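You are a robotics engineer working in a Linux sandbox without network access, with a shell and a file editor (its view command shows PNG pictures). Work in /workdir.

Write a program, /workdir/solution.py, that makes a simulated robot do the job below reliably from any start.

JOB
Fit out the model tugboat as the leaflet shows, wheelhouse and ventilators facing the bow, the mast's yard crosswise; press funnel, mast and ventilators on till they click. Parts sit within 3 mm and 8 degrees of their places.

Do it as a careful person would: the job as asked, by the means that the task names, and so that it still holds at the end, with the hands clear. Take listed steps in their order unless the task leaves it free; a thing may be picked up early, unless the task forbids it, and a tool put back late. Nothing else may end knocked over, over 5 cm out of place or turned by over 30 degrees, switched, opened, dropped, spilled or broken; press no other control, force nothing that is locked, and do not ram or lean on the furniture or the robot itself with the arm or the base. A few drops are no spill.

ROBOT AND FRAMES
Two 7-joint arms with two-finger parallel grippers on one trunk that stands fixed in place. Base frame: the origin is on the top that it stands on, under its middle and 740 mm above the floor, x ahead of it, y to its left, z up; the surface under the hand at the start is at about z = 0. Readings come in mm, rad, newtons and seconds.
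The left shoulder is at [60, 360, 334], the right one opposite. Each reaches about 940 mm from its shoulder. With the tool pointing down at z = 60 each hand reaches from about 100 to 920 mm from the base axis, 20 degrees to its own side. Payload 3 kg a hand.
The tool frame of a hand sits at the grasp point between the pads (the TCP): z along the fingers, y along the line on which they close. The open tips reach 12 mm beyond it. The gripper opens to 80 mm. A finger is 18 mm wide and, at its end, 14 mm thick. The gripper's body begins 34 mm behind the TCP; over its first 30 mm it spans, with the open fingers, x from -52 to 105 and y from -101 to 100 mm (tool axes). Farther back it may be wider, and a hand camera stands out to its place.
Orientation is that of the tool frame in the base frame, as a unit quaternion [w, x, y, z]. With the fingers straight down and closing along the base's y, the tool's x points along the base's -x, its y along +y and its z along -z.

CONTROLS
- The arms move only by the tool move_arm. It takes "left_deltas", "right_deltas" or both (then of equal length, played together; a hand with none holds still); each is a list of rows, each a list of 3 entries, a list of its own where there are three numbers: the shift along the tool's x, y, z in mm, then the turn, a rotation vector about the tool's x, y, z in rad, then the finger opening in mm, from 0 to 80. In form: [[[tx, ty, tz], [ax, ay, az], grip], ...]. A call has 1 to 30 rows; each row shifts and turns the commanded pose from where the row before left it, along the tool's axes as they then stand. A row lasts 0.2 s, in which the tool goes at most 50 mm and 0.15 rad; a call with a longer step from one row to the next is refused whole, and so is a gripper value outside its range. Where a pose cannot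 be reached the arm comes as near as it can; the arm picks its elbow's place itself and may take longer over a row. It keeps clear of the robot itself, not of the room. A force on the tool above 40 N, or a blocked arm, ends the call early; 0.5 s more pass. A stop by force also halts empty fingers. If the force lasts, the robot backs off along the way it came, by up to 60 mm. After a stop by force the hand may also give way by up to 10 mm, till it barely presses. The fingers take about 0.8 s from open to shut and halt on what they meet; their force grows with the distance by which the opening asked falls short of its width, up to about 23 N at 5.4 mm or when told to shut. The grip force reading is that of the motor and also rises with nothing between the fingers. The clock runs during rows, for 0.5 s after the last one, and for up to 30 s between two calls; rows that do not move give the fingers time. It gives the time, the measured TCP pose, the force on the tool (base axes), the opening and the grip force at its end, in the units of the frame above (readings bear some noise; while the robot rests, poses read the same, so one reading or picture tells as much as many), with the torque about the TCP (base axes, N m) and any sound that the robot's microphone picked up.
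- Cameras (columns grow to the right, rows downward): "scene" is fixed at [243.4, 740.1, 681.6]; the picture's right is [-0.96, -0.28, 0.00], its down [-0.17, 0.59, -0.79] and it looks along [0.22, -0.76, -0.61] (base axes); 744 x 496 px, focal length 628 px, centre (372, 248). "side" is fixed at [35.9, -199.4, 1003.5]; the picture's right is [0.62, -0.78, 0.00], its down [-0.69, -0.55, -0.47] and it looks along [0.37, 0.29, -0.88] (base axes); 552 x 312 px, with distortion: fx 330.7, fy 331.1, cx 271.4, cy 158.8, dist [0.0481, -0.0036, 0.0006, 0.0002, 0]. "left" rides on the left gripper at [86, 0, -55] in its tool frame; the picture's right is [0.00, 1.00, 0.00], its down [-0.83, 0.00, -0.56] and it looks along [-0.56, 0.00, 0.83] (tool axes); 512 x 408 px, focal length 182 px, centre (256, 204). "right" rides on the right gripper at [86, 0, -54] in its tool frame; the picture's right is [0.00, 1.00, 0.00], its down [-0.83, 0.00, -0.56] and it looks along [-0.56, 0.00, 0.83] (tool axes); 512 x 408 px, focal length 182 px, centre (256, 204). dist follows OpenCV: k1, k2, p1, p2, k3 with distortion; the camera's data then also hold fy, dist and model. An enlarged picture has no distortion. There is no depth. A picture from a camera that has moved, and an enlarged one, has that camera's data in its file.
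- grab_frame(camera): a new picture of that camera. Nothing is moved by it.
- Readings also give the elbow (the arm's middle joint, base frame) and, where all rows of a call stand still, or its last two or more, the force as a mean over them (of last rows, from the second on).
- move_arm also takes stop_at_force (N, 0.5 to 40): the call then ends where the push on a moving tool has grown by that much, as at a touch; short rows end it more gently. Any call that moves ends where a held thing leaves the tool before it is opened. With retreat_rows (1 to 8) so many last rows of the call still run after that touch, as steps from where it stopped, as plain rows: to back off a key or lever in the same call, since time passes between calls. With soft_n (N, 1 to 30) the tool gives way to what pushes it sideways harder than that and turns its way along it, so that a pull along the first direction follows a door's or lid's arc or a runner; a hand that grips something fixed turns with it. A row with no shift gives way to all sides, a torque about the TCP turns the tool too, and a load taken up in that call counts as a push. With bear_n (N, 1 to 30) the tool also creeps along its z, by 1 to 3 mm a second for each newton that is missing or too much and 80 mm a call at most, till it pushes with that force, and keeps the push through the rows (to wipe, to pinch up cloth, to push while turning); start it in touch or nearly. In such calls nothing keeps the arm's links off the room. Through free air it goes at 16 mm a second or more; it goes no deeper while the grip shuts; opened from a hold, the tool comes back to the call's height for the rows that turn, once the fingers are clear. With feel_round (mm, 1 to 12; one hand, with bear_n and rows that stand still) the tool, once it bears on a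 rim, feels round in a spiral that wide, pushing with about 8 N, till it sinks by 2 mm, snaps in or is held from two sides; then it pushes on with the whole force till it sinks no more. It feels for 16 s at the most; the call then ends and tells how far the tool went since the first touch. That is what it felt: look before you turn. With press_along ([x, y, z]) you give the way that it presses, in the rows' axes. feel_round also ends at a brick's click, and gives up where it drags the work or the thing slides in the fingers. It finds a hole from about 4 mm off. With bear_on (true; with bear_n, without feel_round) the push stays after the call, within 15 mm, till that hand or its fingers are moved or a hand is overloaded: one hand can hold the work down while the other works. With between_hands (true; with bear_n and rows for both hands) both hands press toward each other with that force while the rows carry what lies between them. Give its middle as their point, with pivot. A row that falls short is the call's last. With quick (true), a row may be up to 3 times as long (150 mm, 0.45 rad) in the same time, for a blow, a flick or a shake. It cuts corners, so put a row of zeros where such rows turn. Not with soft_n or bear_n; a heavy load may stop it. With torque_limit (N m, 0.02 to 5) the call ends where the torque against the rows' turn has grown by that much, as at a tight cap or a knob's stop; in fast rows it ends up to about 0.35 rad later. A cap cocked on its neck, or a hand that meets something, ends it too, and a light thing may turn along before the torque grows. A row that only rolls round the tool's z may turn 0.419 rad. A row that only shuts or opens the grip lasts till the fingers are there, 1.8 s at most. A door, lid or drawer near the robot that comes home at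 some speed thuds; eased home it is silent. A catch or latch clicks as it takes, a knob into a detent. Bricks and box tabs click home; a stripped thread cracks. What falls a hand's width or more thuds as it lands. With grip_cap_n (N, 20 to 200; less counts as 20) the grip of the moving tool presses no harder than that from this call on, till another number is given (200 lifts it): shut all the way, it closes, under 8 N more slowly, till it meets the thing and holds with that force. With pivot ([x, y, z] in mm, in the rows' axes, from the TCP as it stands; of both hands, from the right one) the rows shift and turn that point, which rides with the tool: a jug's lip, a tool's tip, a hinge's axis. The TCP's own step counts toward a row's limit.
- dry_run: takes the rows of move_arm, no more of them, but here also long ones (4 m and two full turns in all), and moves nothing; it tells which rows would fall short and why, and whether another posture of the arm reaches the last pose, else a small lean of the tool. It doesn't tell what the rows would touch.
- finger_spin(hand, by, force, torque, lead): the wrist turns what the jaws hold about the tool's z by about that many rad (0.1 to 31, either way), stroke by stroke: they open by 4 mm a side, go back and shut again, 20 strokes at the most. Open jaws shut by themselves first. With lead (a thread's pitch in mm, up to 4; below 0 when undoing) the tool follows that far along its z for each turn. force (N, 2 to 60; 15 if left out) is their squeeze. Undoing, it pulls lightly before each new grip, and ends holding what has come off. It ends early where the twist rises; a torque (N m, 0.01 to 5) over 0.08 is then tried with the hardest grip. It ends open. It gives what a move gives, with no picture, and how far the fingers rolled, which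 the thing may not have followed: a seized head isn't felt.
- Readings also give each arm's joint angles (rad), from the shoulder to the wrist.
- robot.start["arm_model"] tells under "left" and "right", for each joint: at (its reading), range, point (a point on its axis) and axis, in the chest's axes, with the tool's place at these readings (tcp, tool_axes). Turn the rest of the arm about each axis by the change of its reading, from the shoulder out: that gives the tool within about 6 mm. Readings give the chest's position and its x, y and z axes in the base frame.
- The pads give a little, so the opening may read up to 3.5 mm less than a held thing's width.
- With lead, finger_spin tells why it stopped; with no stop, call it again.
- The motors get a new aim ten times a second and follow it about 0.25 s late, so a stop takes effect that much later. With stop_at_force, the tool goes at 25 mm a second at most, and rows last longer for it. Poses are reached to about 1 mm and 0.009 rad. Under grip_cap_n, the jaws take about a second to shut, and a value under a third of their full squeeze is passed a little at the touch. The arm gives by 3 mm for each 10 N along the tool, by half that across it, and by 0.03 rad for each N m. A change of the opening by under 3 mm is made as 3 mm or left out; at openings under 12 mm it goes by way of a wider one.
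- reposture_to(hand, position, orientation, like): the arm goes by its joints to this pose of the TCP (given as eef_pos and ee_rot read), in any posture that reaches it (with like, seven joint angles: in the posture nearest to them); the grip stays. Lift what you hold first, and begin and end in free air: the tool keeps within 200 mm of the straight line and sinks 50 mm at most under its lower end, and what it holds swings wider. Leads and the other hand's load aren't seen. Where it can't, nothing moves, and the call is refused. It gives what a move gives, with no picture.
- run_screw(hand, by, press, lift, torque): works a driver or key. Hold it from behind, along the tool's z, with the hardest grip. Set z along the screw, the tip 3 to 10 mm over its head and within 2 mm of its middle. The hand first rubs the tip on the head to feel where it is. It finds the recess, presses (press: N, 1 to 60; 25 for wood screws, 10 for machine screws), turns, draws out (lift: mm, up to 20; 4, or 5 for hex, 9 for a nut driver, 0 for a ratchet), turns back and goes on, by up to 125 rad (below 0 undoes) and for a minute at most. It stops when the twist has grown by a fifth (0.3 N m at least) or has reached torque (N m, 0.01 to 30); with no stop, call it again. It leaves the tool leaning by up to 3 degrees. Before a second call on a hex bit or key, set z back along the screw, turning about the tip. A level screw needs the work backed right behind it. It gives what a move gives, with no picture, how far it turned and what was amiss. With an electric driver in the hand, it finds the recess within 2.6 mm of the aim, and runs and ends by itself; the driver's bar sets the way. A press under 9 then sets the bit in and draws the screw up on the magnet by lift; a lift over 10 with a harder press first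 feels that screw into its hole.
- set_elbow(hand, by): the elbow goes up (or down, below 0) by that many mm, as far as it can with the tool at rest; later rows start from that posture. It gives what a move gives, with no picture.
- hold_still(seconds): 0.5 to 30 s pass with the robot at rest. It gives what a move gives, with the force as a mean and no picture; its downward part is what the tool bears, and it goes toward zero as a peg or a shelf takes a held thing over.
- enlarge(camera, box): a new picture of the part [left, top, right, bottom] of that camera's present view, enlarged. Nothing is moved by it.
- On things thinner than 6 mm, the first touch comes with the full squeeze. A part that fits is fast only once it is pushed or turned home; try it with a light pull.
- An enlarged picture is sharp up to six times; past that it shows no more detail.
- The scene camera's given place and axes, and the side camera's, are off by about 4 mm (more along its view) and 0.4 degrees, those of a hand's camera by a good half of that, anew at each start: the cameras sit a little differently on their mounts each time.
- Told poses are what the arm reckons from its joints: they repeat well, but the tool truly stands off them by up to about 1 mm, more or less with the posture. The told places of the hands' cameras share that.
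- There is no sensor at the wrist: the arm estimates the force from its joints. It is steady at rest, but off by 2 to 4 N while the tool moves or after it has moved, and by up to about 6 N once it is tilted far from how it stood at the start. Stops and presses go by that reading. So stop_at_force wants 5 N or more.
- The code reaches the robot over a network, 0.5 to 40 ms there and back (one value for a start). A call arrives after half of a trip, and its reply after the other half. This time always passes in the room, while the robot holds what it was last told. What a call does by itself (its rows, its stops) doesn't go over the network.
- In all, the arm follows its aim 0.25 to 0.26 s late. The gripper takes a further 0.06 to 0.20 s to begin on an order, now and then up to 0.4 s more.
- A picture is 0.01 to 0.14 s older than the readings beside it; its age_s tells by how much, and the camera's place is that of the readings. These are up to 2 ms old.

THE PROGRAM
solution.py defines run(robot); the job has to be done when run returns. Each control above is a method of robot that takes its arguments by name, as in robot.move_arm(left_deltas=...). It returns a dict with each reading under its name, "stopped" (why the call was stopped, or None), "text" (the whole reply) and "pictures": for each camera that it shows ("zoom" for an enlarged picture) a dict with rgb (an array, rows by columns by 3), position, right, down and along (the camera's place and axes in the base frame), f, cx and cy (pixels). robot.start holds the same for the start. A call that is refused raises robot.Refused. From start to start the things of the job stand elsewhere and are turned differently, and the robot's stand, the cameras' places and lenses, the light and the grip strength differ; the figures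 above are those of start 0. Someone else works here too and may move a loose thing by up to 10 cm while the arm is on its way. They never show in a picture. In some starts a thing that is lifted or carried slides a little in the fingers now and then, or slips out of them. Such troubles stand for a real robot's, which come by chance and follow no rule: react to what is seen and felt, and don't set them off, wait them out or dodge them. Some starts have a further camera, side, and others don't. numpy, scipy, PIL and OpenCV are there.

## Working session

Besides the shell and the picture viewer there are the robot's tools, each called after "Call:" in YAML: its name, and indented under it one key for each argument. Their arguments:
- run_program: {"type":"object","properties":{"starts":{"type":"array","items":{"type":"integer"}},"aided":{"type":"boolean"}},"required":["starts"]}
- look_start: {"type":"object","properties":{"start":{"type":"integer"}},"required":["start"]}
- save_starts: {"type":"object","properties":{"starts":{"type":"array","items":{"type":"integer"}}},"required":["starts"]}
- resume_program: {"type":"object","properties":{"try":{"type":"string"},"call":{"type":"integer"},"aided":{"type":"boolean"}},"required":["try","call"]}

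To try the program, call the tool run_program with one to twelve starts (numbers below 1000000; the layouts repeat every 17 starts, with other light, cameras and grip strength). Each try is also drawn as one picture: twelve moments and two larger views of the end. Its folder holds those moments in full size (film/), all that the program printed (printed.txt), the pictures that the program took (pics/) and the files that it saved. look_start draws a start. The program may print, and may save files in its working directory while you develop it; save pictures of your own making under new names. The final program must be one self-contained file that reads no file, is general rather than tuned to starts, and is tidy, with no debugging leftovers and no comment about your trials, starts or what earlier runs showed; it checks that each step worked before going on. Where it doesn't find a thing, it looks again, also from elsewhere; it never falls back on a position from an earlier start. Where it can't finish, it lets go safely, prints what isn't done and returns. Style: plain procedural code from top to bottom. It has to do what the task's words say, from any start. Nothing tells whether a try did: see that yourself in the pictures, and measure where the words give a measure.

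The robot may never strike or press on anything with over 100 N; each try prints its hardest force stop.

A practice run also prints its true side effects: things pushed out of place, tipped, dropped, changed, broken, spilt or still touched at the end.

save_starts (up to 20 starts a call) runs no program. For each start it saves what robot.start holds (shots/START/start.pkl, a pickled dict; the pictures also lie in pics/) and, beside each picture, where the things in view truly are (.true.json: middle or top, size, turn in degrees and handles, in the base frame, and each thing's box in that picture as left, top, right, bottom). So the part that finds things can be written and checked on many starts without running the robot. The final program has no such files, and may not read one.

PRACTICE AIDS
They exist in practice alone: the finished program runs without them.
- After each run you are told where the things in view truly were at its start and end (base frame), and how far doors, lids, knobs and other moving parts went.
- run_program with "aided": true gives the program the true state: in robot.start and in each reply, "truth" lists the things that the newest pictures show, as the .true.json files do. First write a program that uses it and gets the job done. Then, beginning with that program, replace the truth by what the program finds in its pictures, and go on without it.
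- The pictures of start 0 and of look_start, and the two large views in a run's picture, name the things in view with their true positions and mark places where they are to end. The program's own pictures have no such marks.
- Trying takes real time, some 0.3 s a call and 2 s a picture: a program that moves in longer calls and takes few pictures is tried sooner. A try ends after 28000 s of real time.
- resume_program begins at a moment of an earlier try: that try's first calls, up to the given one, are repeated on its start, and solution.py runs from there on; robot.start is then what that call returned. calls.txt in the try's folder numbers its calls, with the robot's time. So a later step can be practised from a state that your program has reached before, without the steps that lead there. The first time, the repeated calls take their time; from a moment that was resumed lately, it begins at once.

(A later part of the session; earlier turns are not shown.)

View /tmp/m0.png

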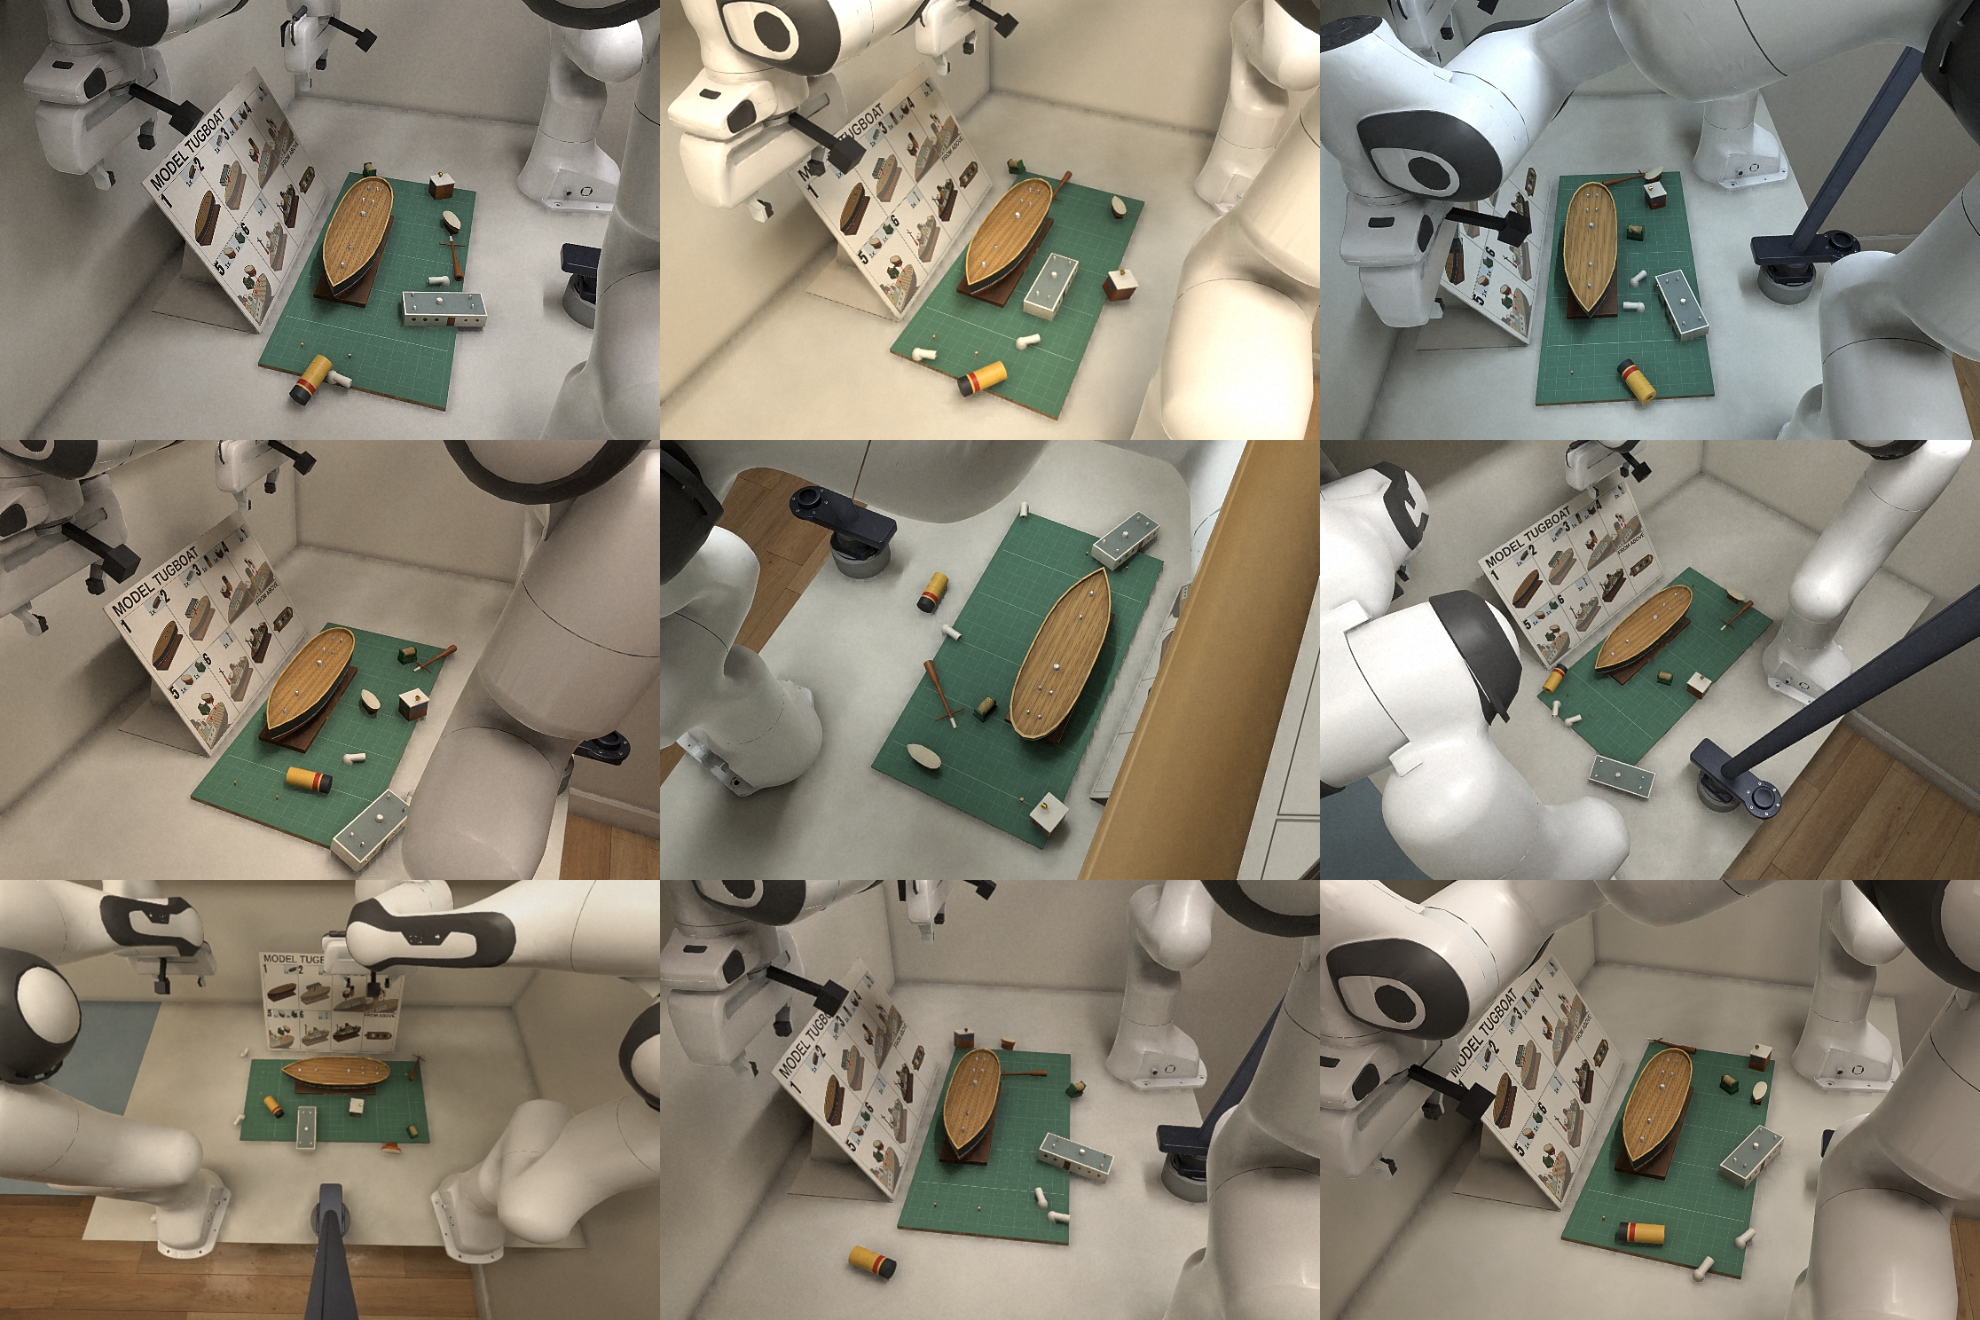

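View /tmp/m1.png

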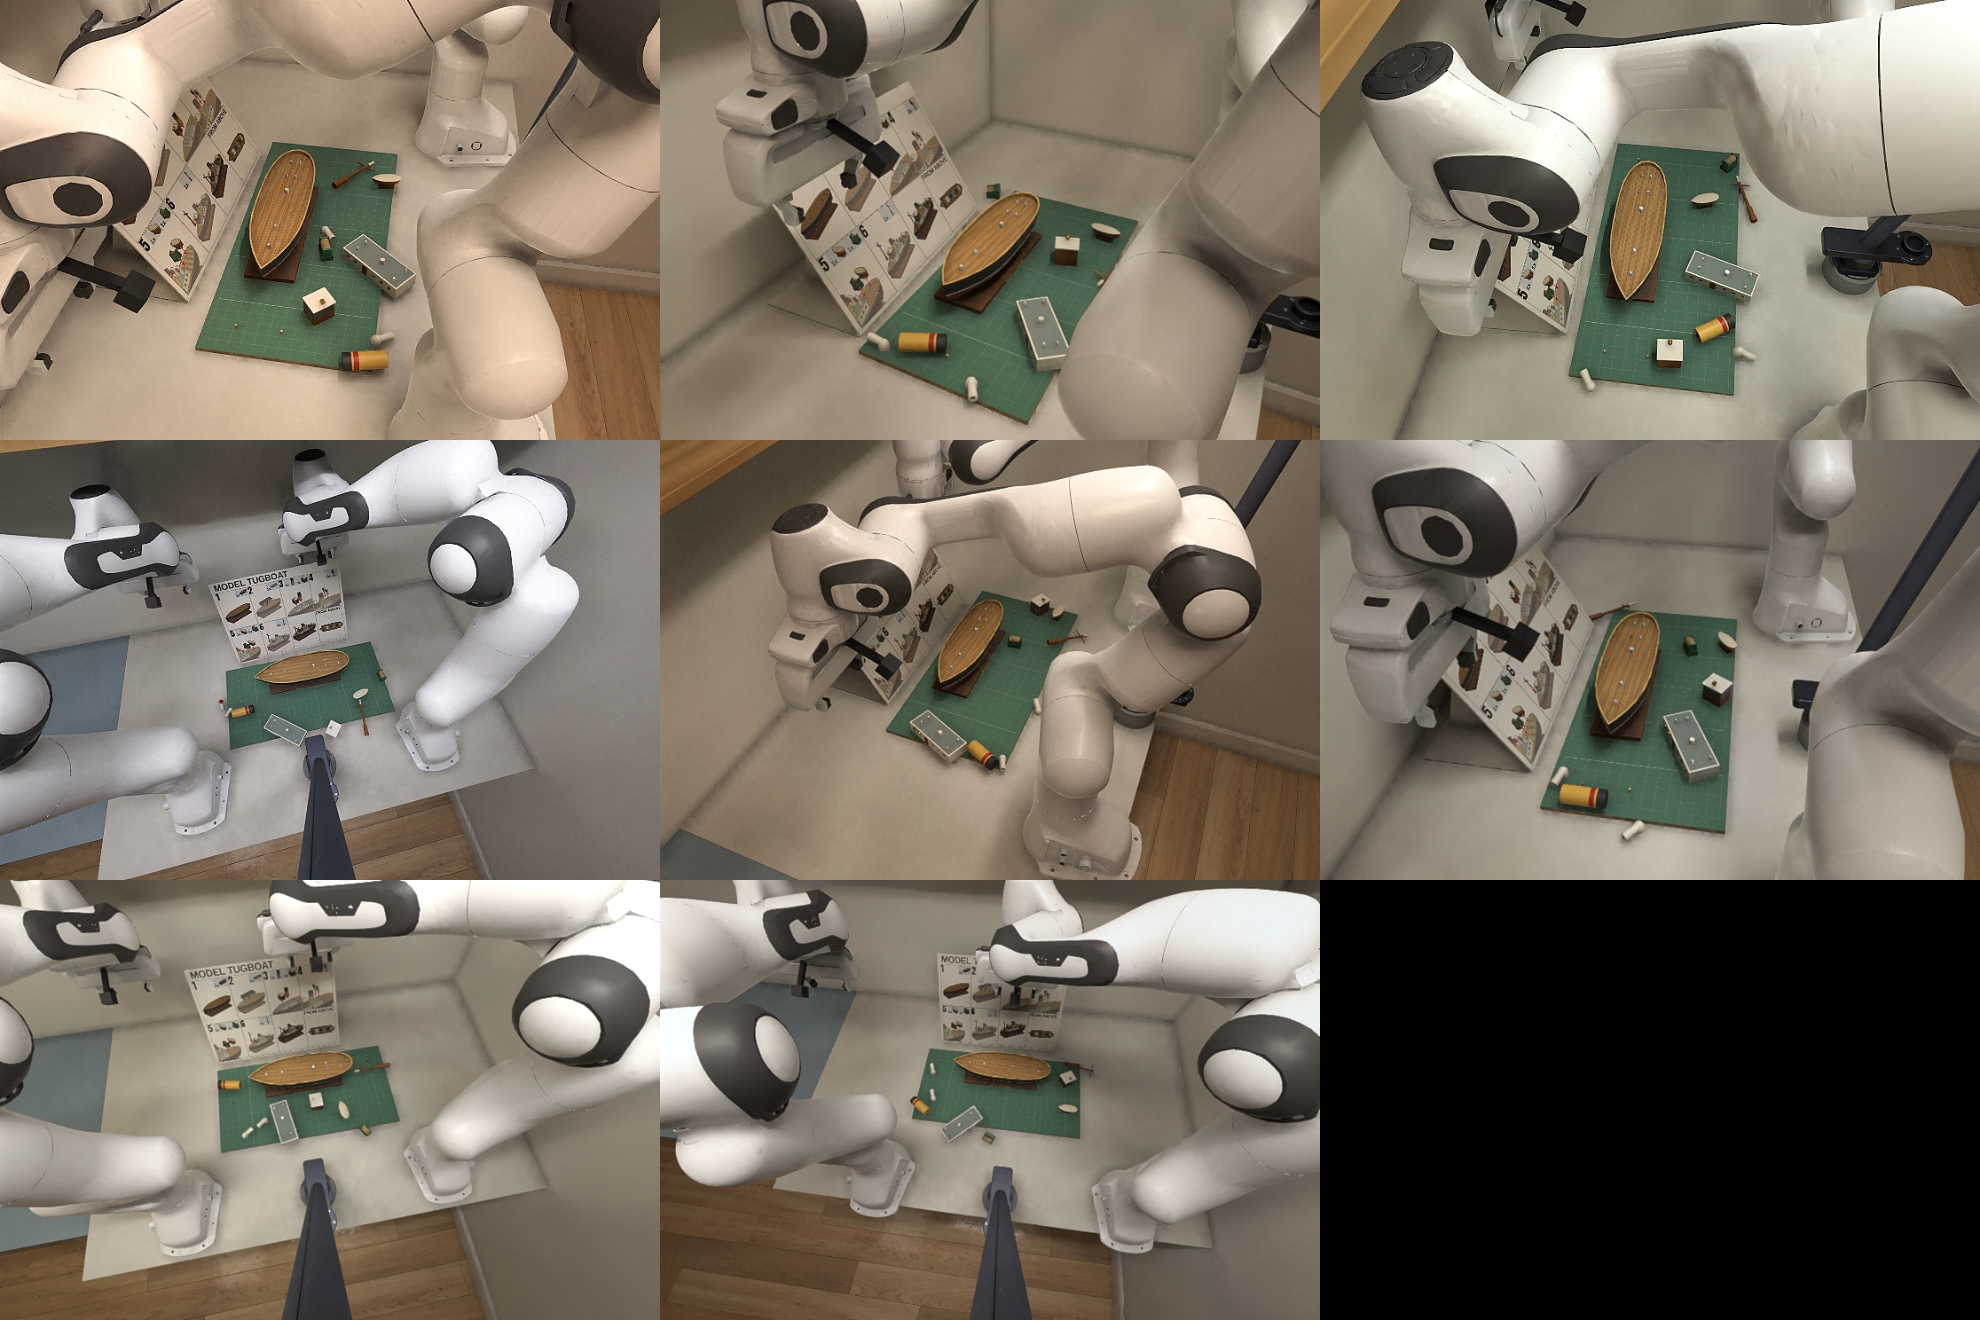

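```bash
mkdir -p /workdir/dev; cd /workdir; cat > dev/base.py <<'E'
import numpy as np, cv2, pickle, time
from scipy.spatial.transform import Rotation as Rot

def quat_R(q):
    return Rot.from_quat([q[1],q[2],q[3],q[0]]).as_matrix()
def R_quat(R):
    q=Rot.from_matrix(R).as_quat(); return [float(q[3]),float(q[0]),float(q[1]),float(q[2])]
def rz(a): return Rot.from_rotvec([0,0,np.radians(a)]).as_matrix()
def ry(a): return Rot.from_rotvec([0,np.radians(a),0]).as_matrix()
def rx(a): return Rot.from_rotvec([np.radians(a),0,0]).as_matrix()
DOWN=np.diag([-1.,1,-1])
S={}
def pose(h):
    r=S['last']; return np.array(r[h+'_eef_pos'],float),quat_R(r[h+'_ee_rot'])
def rows_to(p0,R0,p1,R1,grip,step=45,turn=0.14):
    rv=Rot.from_matrix(R0.T@R1).as_rotvec()
    n=max(1,int(np.ceil(max(np.linalg.norm(p1-p0)/step,np.linalg.norm(rv)/turn))))
    rows=[];R=R0
    for i in range(n):
        rows.append([list(map(float,R.T@(p1-p0)/n)),list(map(float,rv/n)),float(grip)])
        R=R@Rot.from_rotvec(rv/n).as_matrix()
    return rows
def goto(robot,h,p,R,grip=80,**kw):
    p0,R0=pose(h)
    rows=rows_to(p0,R0,np.array(p,float),R,grip)
    for i in range(0,len(rows),30):
        S['last']=robot.move_arm(**{h+'_deltas':rows[i:i+30]},**kw)
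    p0,R0=pose(h)
    print(h,'goto',np.round(p,1),'err',np.round(p0-p,1),np.round(Rot.from_matrix(R0.T@R).as_rotvec(),3),S['last']['stopped'],'q',S['last'][h+'_joint angles'])
    return S['last']
def proj(c,P):
    d=np.asarray(P,float)-c['position']
    z=d@c['along']
    return np.stack([c['cx']+c['f']*(d@c['right'])/z,c['cy']+c['f']*(d@c['down'])/z],-1)
def zoom_at(robot,cam,c,P,w,h=None):
    u,v=proj(c,P); h=h or w
    H,W=c['rgb'].shape[:2]
    l=int(np.clip(u-w/2,0,W-w));t=int(np.clip(v-h/2,0,H-h))
    r=robot.enlarge(camera=cam,box=[l,t,l+w,t+h])
    return r['pictures']['zoom']
E
cat dev/base.py > solution.py; cat >> solution.py <<'E'
def run(robot):
    S['last']=robot.start
    print(robot.start.get('truth'))
    goto(robot,'left',[400,450,380],DOWN)
    goto(robot,'right',[450,0,380],DOWN)
    r=goto(robot,'right',[450,0,260],ry(-5)@DOWN)
    print(r['text']); print(r['pictures'].keys())
    r=robot.grab_frame(camera='right'); print(r['text'])
    c=r['pictures']['right']
    for y in (150,50,-50,-150):
        for (x,z) in ((630,170),(570,60)):
            z_=zoom_at(robot,'right',c,[x,y,z],110)
            print(z_['rgb'].shape,z_['f'],z_['cx'],z_['cy'])
    r=robot.enlarge(camera='right',box=[100,50,400,300]); print(r['text'],r['pictures']['zoom']['rgb'].shape)
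    r=robot.enlarge(camera='right',box=[0,0,512,408]); print(r['text'],r['pictures']['zoom']['rgb'].shape)
    r=robot.enlarge(camera='right',box=[200,100,230,130]); print(r['text'],r['pictures']['zoom']['rgb'].shape)
    r=robot.enlarge(camera='right',box=[100,100,400,130]); print(r['text'],r['pictures']['zoom']['rgb'].shape)
E
```

```text
(no output)
```

Call:
run_program:
  starts: [0]
  aided: true

```text
start 0: the program ran to its end; ended at 6 s after 16 calls; force stops 0; side effects: none; picture: runs/003_start0/film.png
truly, at the start (base frame, mm): deckhouse middle [242.0, 92.0, 27.0], turned 15.0 degrees; wheelhouse middle [288.0, -250.0, 34.0], turned 122.0 degrees; towing winch middle [446.0, -273.0, 24.0], turned 34.0 degrees; lifeboat middle [253.0, -137.0, 23.0], turned -148.0 degrees; funnel middle [406.0, 280.0, 20.0], turned 168.0 degrees; cowl ventilator middle [370.0, 265.0, 16.0], turned 126.0 degrees; cowl ventilator middle [256.0, 22.0, 16.0], turned 22.0 degrees; mast middle [237.0, -52.0, 14.0], turned -133.0 degrees; tugboat leaflet middle [614.0, 0.0, 133.0], turned -89.0 degrees; tugboat hull middle [410.0, -9.0, 47.0], turned -90.0 degrees; green project board middle [355.0, -9.0, 9.0], turned -90.0 degrees
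truly, at the end (base frame, mm): deckhouse middle [242.0, 92.0, 27.0], turned 15.0 degrees; wheelhouse middle [288.0, -250.0, 34.0], turned 122.0 degrees; towing winch middle [446.0, -273.0, 24.0], turned 34.0 degrees; lifeboat middle [253.0, -137.0, 23.0], turned -148.0 degrees; funnel middle [406.0, 280.0, 20.0], turned 168.0 degrees; cowl ventilator middle [370.0, 265.0, 16.0], turned 126.0 degrees; cowl ventilator middle [256.0, 22.0, 16.0], turned 22.0 degrees; mast middle [237.0, -52.0, 14.0], turned -133.0 degrees; tugboat hull middle [410.0, -9.0, 47.0], turned -90.0 degrees; tugboat leaflet middle [614.0, 0.0, 133.0], turned -89.0 degrees; green project board middle [355.0, -9.0, 9.0], turned -90.0 degrees
': 'cowl ventilator', 'centre': [370.0, 265.0, 16.0], 'size': [15.0, 18.0, 38.0], 'yaw': 126.0, 'tilt': 90, 'foot_top_z': [9.0, 24.0]}, {'name': 'cowl ventilator', 'centre': [256.0, 22.0, 16.0], 'size': [15.0, 18.0, 38.0], 'yaw': 22.0, 'tilt': 90, 'foot_top_z': [9.0, 24.0]}, {'name': 'mast', 'centre': [237.0, -52.0, 14.0], 'size': [15.0, 48.0, 120.0], 'yaw': -133.0, 'tilt': 93, 'foot_top_z': [2.0, 26.0]}, {'name': 'tugboat leaflet', 'centre': [614.0, 0.0, 133.0], 'size': [420.0, 193.0, 265.0], 'yaw': -89.0, 'tilt': 0, 'foot_top_z': [0.0, 265.0]}, {'name': 'tugboat hull', 'centre': [410.0, -9.0, 47.0], 'size': [322.0, 97.0, 75.0], 'yaw': -90.0, 'tilt': 0, 'foot_top_z': [9.0, 84.0]}, {'name': 'green project board', 'centre': [355.0, -9.0, 9.0], 'size': [550.0, 280.0, 17.0], 'yaw': -90.0, 'tilt': 0, 'foot_top_z': [0.0, 17.0]}]
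left goto [400 450 380] err [-0.3 -0.3 -0.3] [-0.002  0.     0.   ] None q [-0.084, -0.66, -0.148, 2.559, -0.094, 1.239, -0.169]
right goto [450   0 380] err [-0.1  0.4  0.7] [-0.004  0.    -0.002] None q [0.463, -0.084, 0.274, 2.037, 0.021, 1.189, 0.731]
right goto [450   0 260] err [ 0.1 -0.7  0.5] [ 0.006 -0.003 -0.004] None q [0.463, 0.007, 0.293, 2.276, -0.075, 0.796, 0.812]
time: 5.0
left_eef_pos: [399.6, 449.7, 379.7]
left_ee_rot: [0.0, 0.0, 1.0, 0.0]
left_wrist_force: [0.3, 0.3, 2.0]
left_moment: [0.04, -0.03, -0.18]
left_finger_gap: 80.2
left_grip_force: 0.0
left_joint angles: [-0.084, -0.66, -0.148, 2.557, -0.096, 1.241, -0.169]
left_elbow: [-70.0, 361.3, 634.0]
right_eef_pos: [450.1, -0.7, 260.5]
right_ee_rot: [0.042, 0.002, 0.999, 0.003]
right_wrist_force: [0.1, -0.7, 1.3]
right_moment: [0.09, -0.03, 0.15]
right_finger_gap: 80.2
right_grip_force: 0.0
right_joint angles: [0.463, 0.007, 0.293, 2.276, -0.075, 0.796, 0.812]
right_elbow: [121.9, -302.0, 648.9]
right joints allow a turn about the tool's z of: [1.222, -4.363]
chest position: [0.2, -0.1, 334.0]
chest axes: [[1.0, 0.0, 0.0], [0.0, 1.0, 0.0], [0.0, 0.0, 1.0]]
dict_keys([])
taken
(408, 512, 3) 673.8 -111.2 -89.0
(408, 512, 3) 673.8 -55.6 196.6
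(408, 512, 3) 673.8 133.6 -89.0
(408, 512, 3) 673.8 152.1 192.9
(408, 512, 3) 673.8 374.7 -92.7
(408, 512, 3) 673.8 359.9 192.9
(408, 512, 3) 673.8 619.5 -96.4
(408, 512, 3) 673.8 567.6 189.2
1.63 times; it has an f, cx and cy of its own (408, 512, 3)
1.00 times; it has an f, cx and cy of its own (408, 512, 3)
13.60 times; it has an f, cx and cy of its own (408, 512, 3)
1.71 times; it has an f, cx and cy of its own (408, 512, 3)
```

```bash
cd /workdir; ls runs/003_start0 runs/003_start0/*/; cat runs/003_start0/calls.txt; cat > dev/mont.py <<'E'
import sys,cv2,numpy as np
out=sys.argv[1];cols=int(sys.argv[2]);fs=sys.argv[3:]
ims=[cv2.imread(f) for f in fs]
h,w=ims[0].shape[:2]
ims=[cv2.resize(i,(w,h)) for i in ims]
for i,f in zip(ims,fs): cv2.putText(i,f.split('/')[-1][:-4],(3,14),0,0.45,(255,0,255),1)
while len(ims)%cols: ims.append(np.zeros_like(ims[0]))
cv2.imwrite(out,np.vstack([np.hstack(ims[i:i+cols]) for i in range(0,len(ims),cols)]))
E
python3 dev/mont.py /tmp/m.png 4 $(ls runs/003_start0/pics/*zoom.png | head -12)
```

```text
runs/003_start0:
calls.txt
film
film.png
pics
printed.txt
solution.py

runs/003_start0/film/:
00_0s.png
01_0s.png
02_0s.png
03_5s.png
04_5s.png
05_5s.png
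06_5s.png
07_5s.png
08_5s.png
09_6s.png
10_6s.png
11_6s.png

runs/003_start0/pics/:
000_left.json
000_left.png
000_right.json
000_right.png
000_scene.json
000_scene.png
000_side.json
000_side.png
004_right.json
004_right.png
006_zoom.json
006_zoom.png
007_zoom.json
007_zoom.png
008_zoom.json
008_zoom.png
009_zoom.json
009_zoom.png
010_zoom.json
010_zoom.png
011_zoom.json
011_zoom.png
012_zoom.json
012_zoom.png
013_zoom.json
013_zoom.png
014_zoom.json
014_zoom.png
015_zoom.json
015_zoom.png
016_zoom.json
016_zoom.png
017_zoom.json
017_zoom.png
1 2.3 s move_arm
2 3.9 s move_arm
3 5.0 s move_arm
4 5.0 s grab_frame
5 5.1 s enlarge
6 5.1 s enlarge
7 5.2 s enlarge
8 5.2 s enlarge
9 5.2 s enlarge
10 5.3 s enlarge
11 5.3 s enlarge
12 5.4 s enlarge
13 5.4 s enlarge
14 5.5 s enlarge
15 5.5 s enlarge
16 5.5 s enlarge
```

View /tmp/m.png

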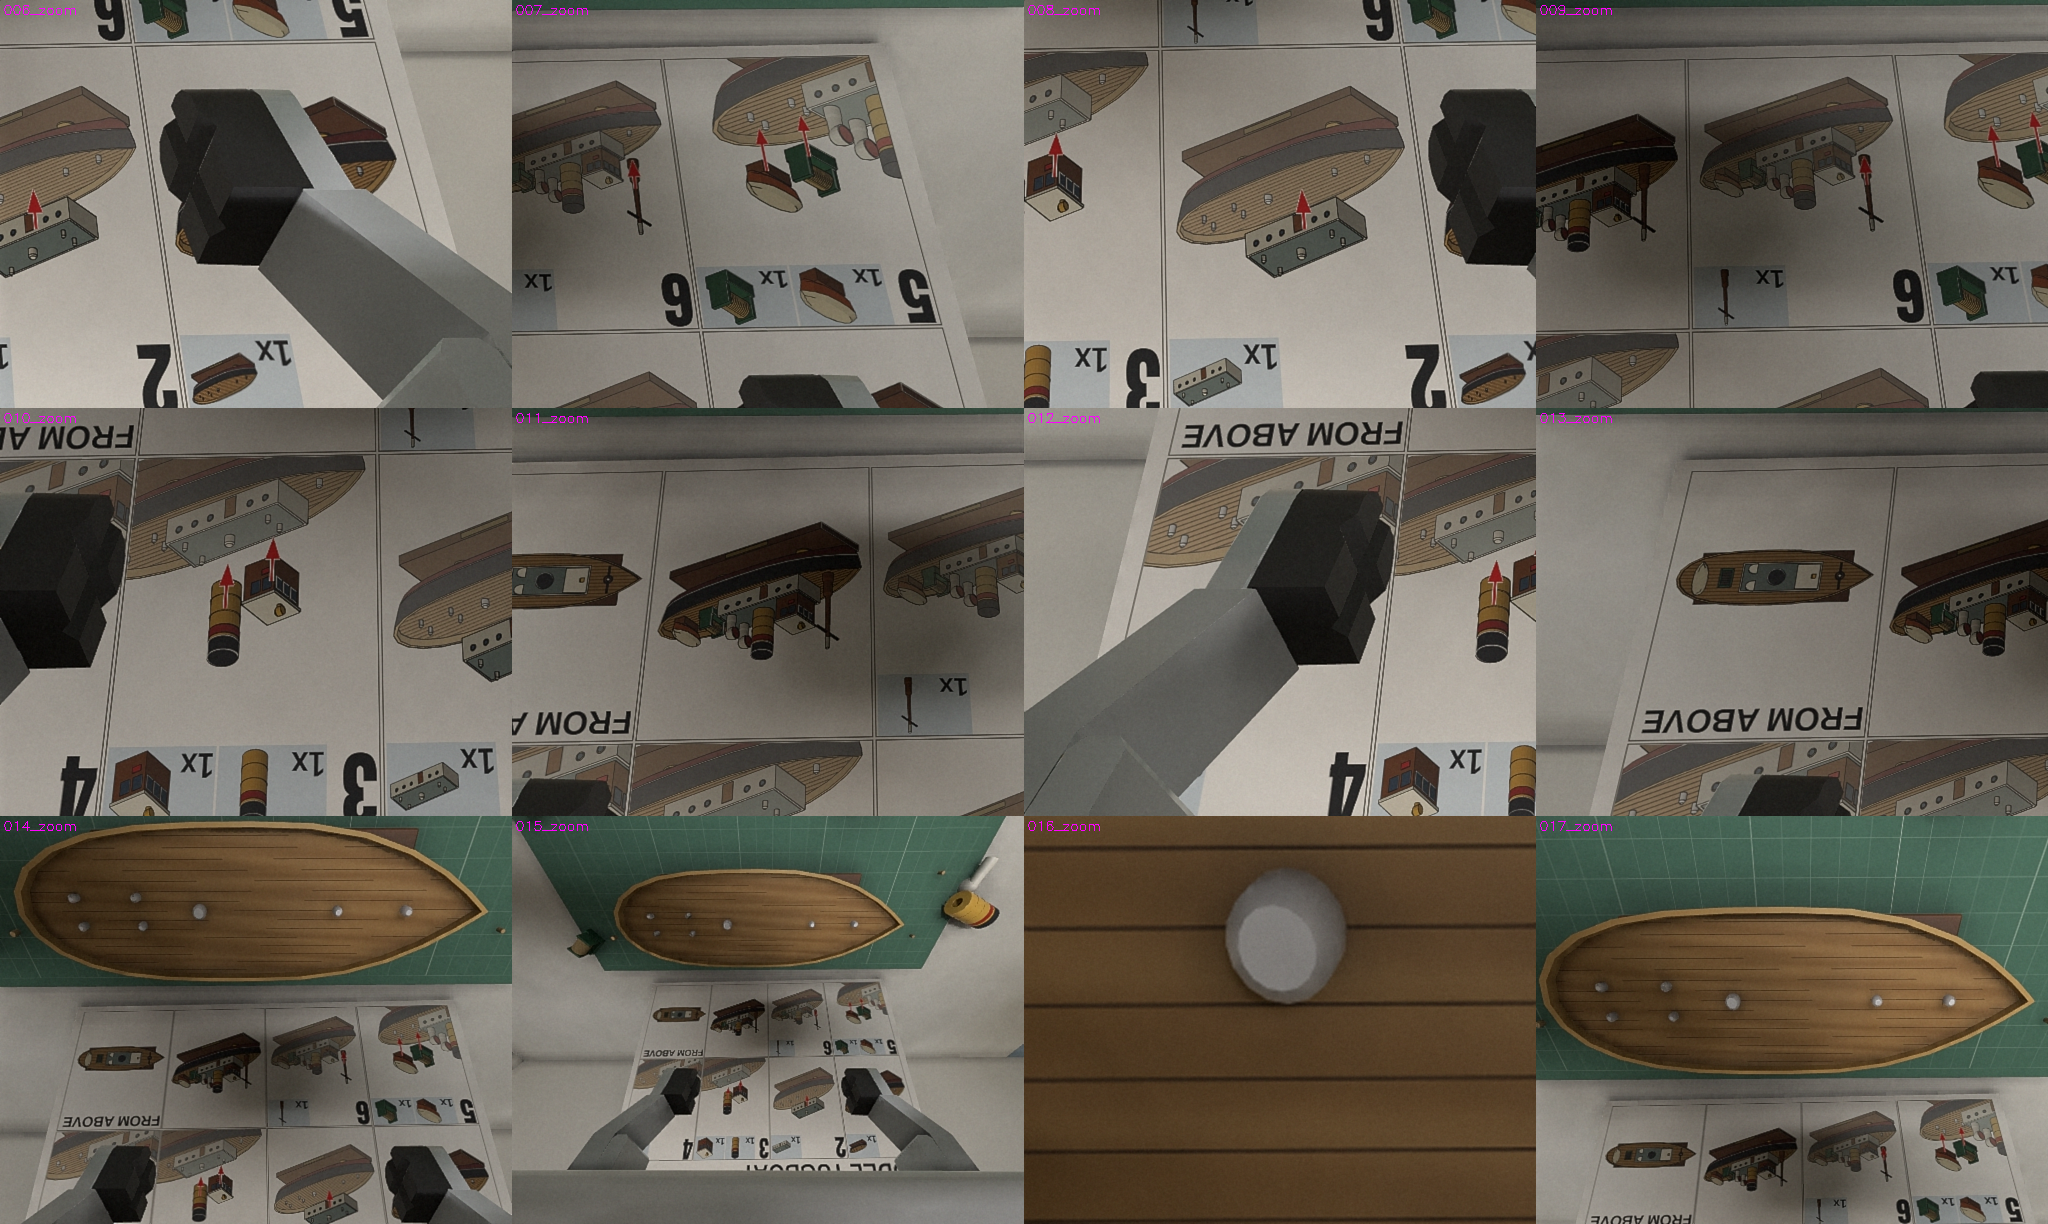

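View /workdir/runs/003_start0/film.png

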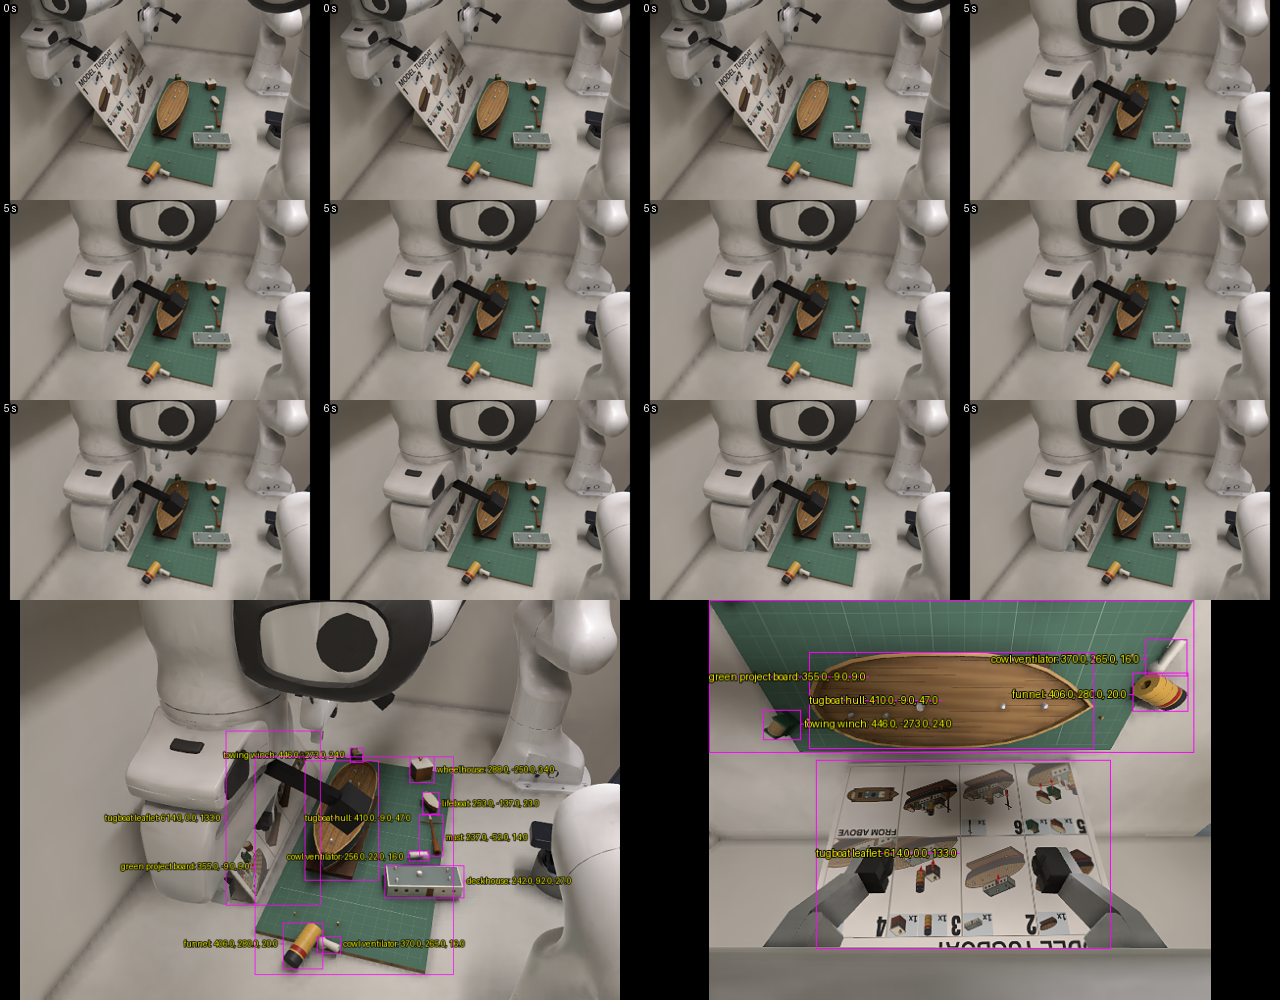

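```bash
cd /workdir; cat >> dev/base.py <<'E'
CAM_P=np.array([86.,0,-55]); CAM_A=np.array([-0.5623,0,0.8269])
def view_pose(P,dist,az,el,up=0):
    """camera looks at P from distance dist; az: direction it looks in (deg), el: 90 straight down"""
    R=rz(az)@ry(el+up-55.8)@DOWN
    d=rz(az)@np.array([np.cos(np.radians(el)),0,-np.sin(np.radians(el))])
    C=np.asarray(P,float)-dist*d
    return C-R@CAM_P,R
def cam_at(robot,h):
    p,R=pose(h)
    return dict(position=p+R@CAM_P,right=R@[0,1,0],down=R@[-0.8269,0,-0.5623],along=R@CAM_A,f=181.7,cx=256,cy=204,rgb=np.zeros((408,512,1)))
E
cat dev/base.py > solution.py; cat >> solution.py <<'E'
def run(robot):
    S['last']=robot.start
    T={t['name']+str(i):t for i,t in enumerate(robot.start['truth'])}
    D={}
    goto(robot,'left',[400,500,380],DOWN)
    goto(robot,'right',[450,0,380],DOWN)
    for y in (150,50,-50,-150):
        for (x,z) in ((635,170),(570,65)):
            p,R=view_pose([x,y,z],200,0,40,-15)
            goto(robot,'right',p,R)
            zoom_at(robot,'right',cam_at(robot,'right'),[x,y,z],130,104)
    goto(robot,'right',[350,-100,300],DOWN)
    for k,t in T.items():
        c=np.array(t['centre'])
        if 'board' in k or 'leaf' in k or 'hull' in k: continue
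        h='right' if c[1]<50 else 'left'
        o='left' if h=='right' else 'right'
        goto(robot,h,pose(h)[0]*[1,1,0]+[0,0,300],DOWN)
        goto(robot,o,[380,420 if o=='left' else -420,300],DOWN)
        big=max(t['size'])
        for az,el in ((0,90),(0,55),(70,50),(-70,50),(130 if h=='right' else -130,55)):
            d=170 if el<80 else 200
            p,R=view_pose(c,d,az,el,-10 if el<80 else -15)
            goto(robot,h,p+[0,0,60],R)
            goto(robot,h,p,R)
            w=int(max(85,big*1.35*182/d))
            z=zoom_at(robot,h,cam_at(robot,h),c,w,int(w*0.8))
            D.setdefault(k,[]).append(z)
            goto(robot,h,p+[0,0,60],R)
        goto(robot,h,p+[0,0,60],rz(60 if h=='right' else -60)@DOWN)
    pickle.dump((T,D),open('parts.pkl','wb'))
E
```

```text
(no output)
```

Call:
run_program:
  starts: [0]
  aided: true

```text
start 0: the program ran to its end; ended at 235 s after 203 calls; force stops 0; side effects: pressed on wallx- with the arm or base; picture: runs/004_start0/film.png
truly, at the start (base frame, mm): deckhouse middle [242.0, 92.0, 27.0], turned 15.0 degrees; wheelhouse middle [288.0, -250.0, 34.0], turned 122.0 degrees; towing winch middle [446.0, -273.0, 24.0], turned 34.0 degrees; lifeboat middle [253.0, -137.0, 23.0], turned -148.0 degrees; funnel middle [406.0, 280.0, 20.0], turned 168.0 degrees; cowl ventilator middle [370.0, 265.0, 16.0], turned 126.0 degrees; cowl ventilator middle [256.0, 22.0, 16.0], turned 22.0 degrees; mast middle [237.0, -52.0, 14.0], turned -133.0 degrees; tugboat leaflet middle [614.0, 0.0, 133.0], turned -89.0 degrees; tugboat hull middle [410.0, -9.0, 47.0], turned -90.0 degrees; green project board middle [355.0, -9.0, 9.0], turned -90.0 degrees
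truly, at the end (base frame, mm): deckhouse middle [242.0, 92.0, 27.0], turned 15.0 degrees; wheelhouse middle [288.0, -250.0, 34.0], turned 122.0 degrees; towing winch middle [446.0, -273.0, 24.0], turned 34.0 degrees; lifeboat middle [253.0, -137.0, 23.0], turned -148.0 degrees; funnel middle [406.0, 280.0, 20.0], turned 168.0 degrees; cowl ventilator middle [370.0, 265.0, 16.0], turned 126.0 degrees; cowl ventilator middle [256.0, 22.0, 16.0], turned 22.0 degrees; mast middle [237.0, -52.0, 14.0], turned -133.0 degrees; green project board middle [355.0, -9.0, 9.0], turned -90.0 degrees; tugboat hull middle [410.0, -9.0, 47.0], turned -90.0 degrees; tugboat leaflet middle [614.0, 0.0, 133.0], turned -89.0 degrees
t goto [257.8  19.9 177.3] err [ 0.5 -0.4 -0.3] [ 0.007 -0.     0.004] None q [-0.066, -0.204, 1.192, 2.616, 0.337, 0.628, -0.206]
right goto [258.3  19.5 300. ] err [-0.7  0.5  0.3] [ 0.     0.004 -0.002] None q [-0.035, -0.658, 1.042, 2.466, 0.62, 1.131, 0.607]
left goto [380 420 300] err [0.5 0.2 0.3] [0.    0.006 0.002] None q [-2.452, 0.976, 2.332, 2.742, -0.681, 1.265, 0.391]
right goto [300.1 -52.  193.8] err [-0.6 -0.4  0.2] [ 0.001 -0.002 -0.004] None q [-0.279, -0.253, 1.103, 2.553, 0.543, 1.031, 0.428]
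right goto [300.1 -52.  133.8] err [0.4 0.3 0.2] [-0.002 -0.    -0.   ] None q [-0.377, 0.087, 1.197, 2.597, 0.237, 0.757, 0.635]
right goto [300.1 -52.  193.8] err [0.1 0.1 0.5] [0.002 0.005 0.   ] None q [-0.311, -0.276, 1.136, 2.555, 0.567, 1.035, 0.405]
right goto [234.3 -52.  175.3] err [ 0.6 -0.5 -0.1] [ 0.004  0.006 -0.004] None q [0.079, -0.705, 1.264, 2.861, 0.864, 0.654, 0.548]
right goto [234.3 -52.  115.3] err [-1.   0.1 -0.1] [-0.001 -0.006  0.006] None q [-0.206, -0.497, 1.604, 2.85, 0.935, 0.398, 0.513]
right goto [234.3 -52.  175.3] err [-0.4  0.2  0.9] [ 0.002  0.002 -0.002] None q [0.087, -0.7, 1.253, 2.859, 0.85, 0.656, 0.555]
right goto [233.1 -62.9 174.7] err [ 0.3 -0.6 -1.1] [0.    0.001 0.002] None q [0.532, -0.435, 0.731, 2.99, 0.965, 0.339, -0.866]
right goto [233.1 -62.9 114.7] err [ 0.7 -0.2  0.4] [ 0.001 -0.001  0.003] None q [0.637, -0.051, 0.672, 2.904, 1.318, 0.007, -1.227]
right goto [233.1 -62.9 174.7] err [-0.3  0.2 -0.3] [-0.     0.001  0.   ] None q [0.529, -0.442, 0.737, 2.988, 0.963, 0.346, -0.857]
right goto [233.1 -41.1 174.7] err [-0.5  0.2 -0. ] [-0.003  0.005 -0.01 ] None q [-0.211, -0.949, 1.457, 2.634, 0.834, 1.117, 1.742]
right goto [233.1 -41.1 114.7] err [-0.8 -0.1 -0.1] [-0.     0.002  0.007] None q [-0.342, -0.813, 1.681, 2.651, 0.874, 0.894, 1.759]
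right goto [233.1 -41.1 174.7] err [ 0.6 -0.4  0.1] [ 0.001 -0.007 -0.002] None q [-0.185, -0.845, 1.431, 2.651, 0.759, 1.038, 1.787]
right goto [238.8 -54.1 175.3] err [-3.6 11.1 -0.3] [0.533 0.018 2.284] None q [-0.293, -1.014, 1.457, 2.592, 0.909, 1.258, 2.072]
right goto [238.8 -54.1 115.3] err [-3.5 11.  59.7] [0.533 0.018 2.284] None q [-0.293, -1.014, 1.457, 2.592, 0.908, 1.258, 2.072]
right goto [238.8 -54.1 175.3] err [-3.6 11.1 -0.3] [0.533 0.018 2.284] None q [-0.293, -1.012, 1.457, 2.592, 0.908, 1.258, 2.072]
right goto [238.8 -54.1 175.3] err [-0.3 -0.3  0.3] [-0.006 -0.001  0.009] None q [0.182, -0.461, 0.981, 2.826, 0.614, 0.684, -0.447]
```

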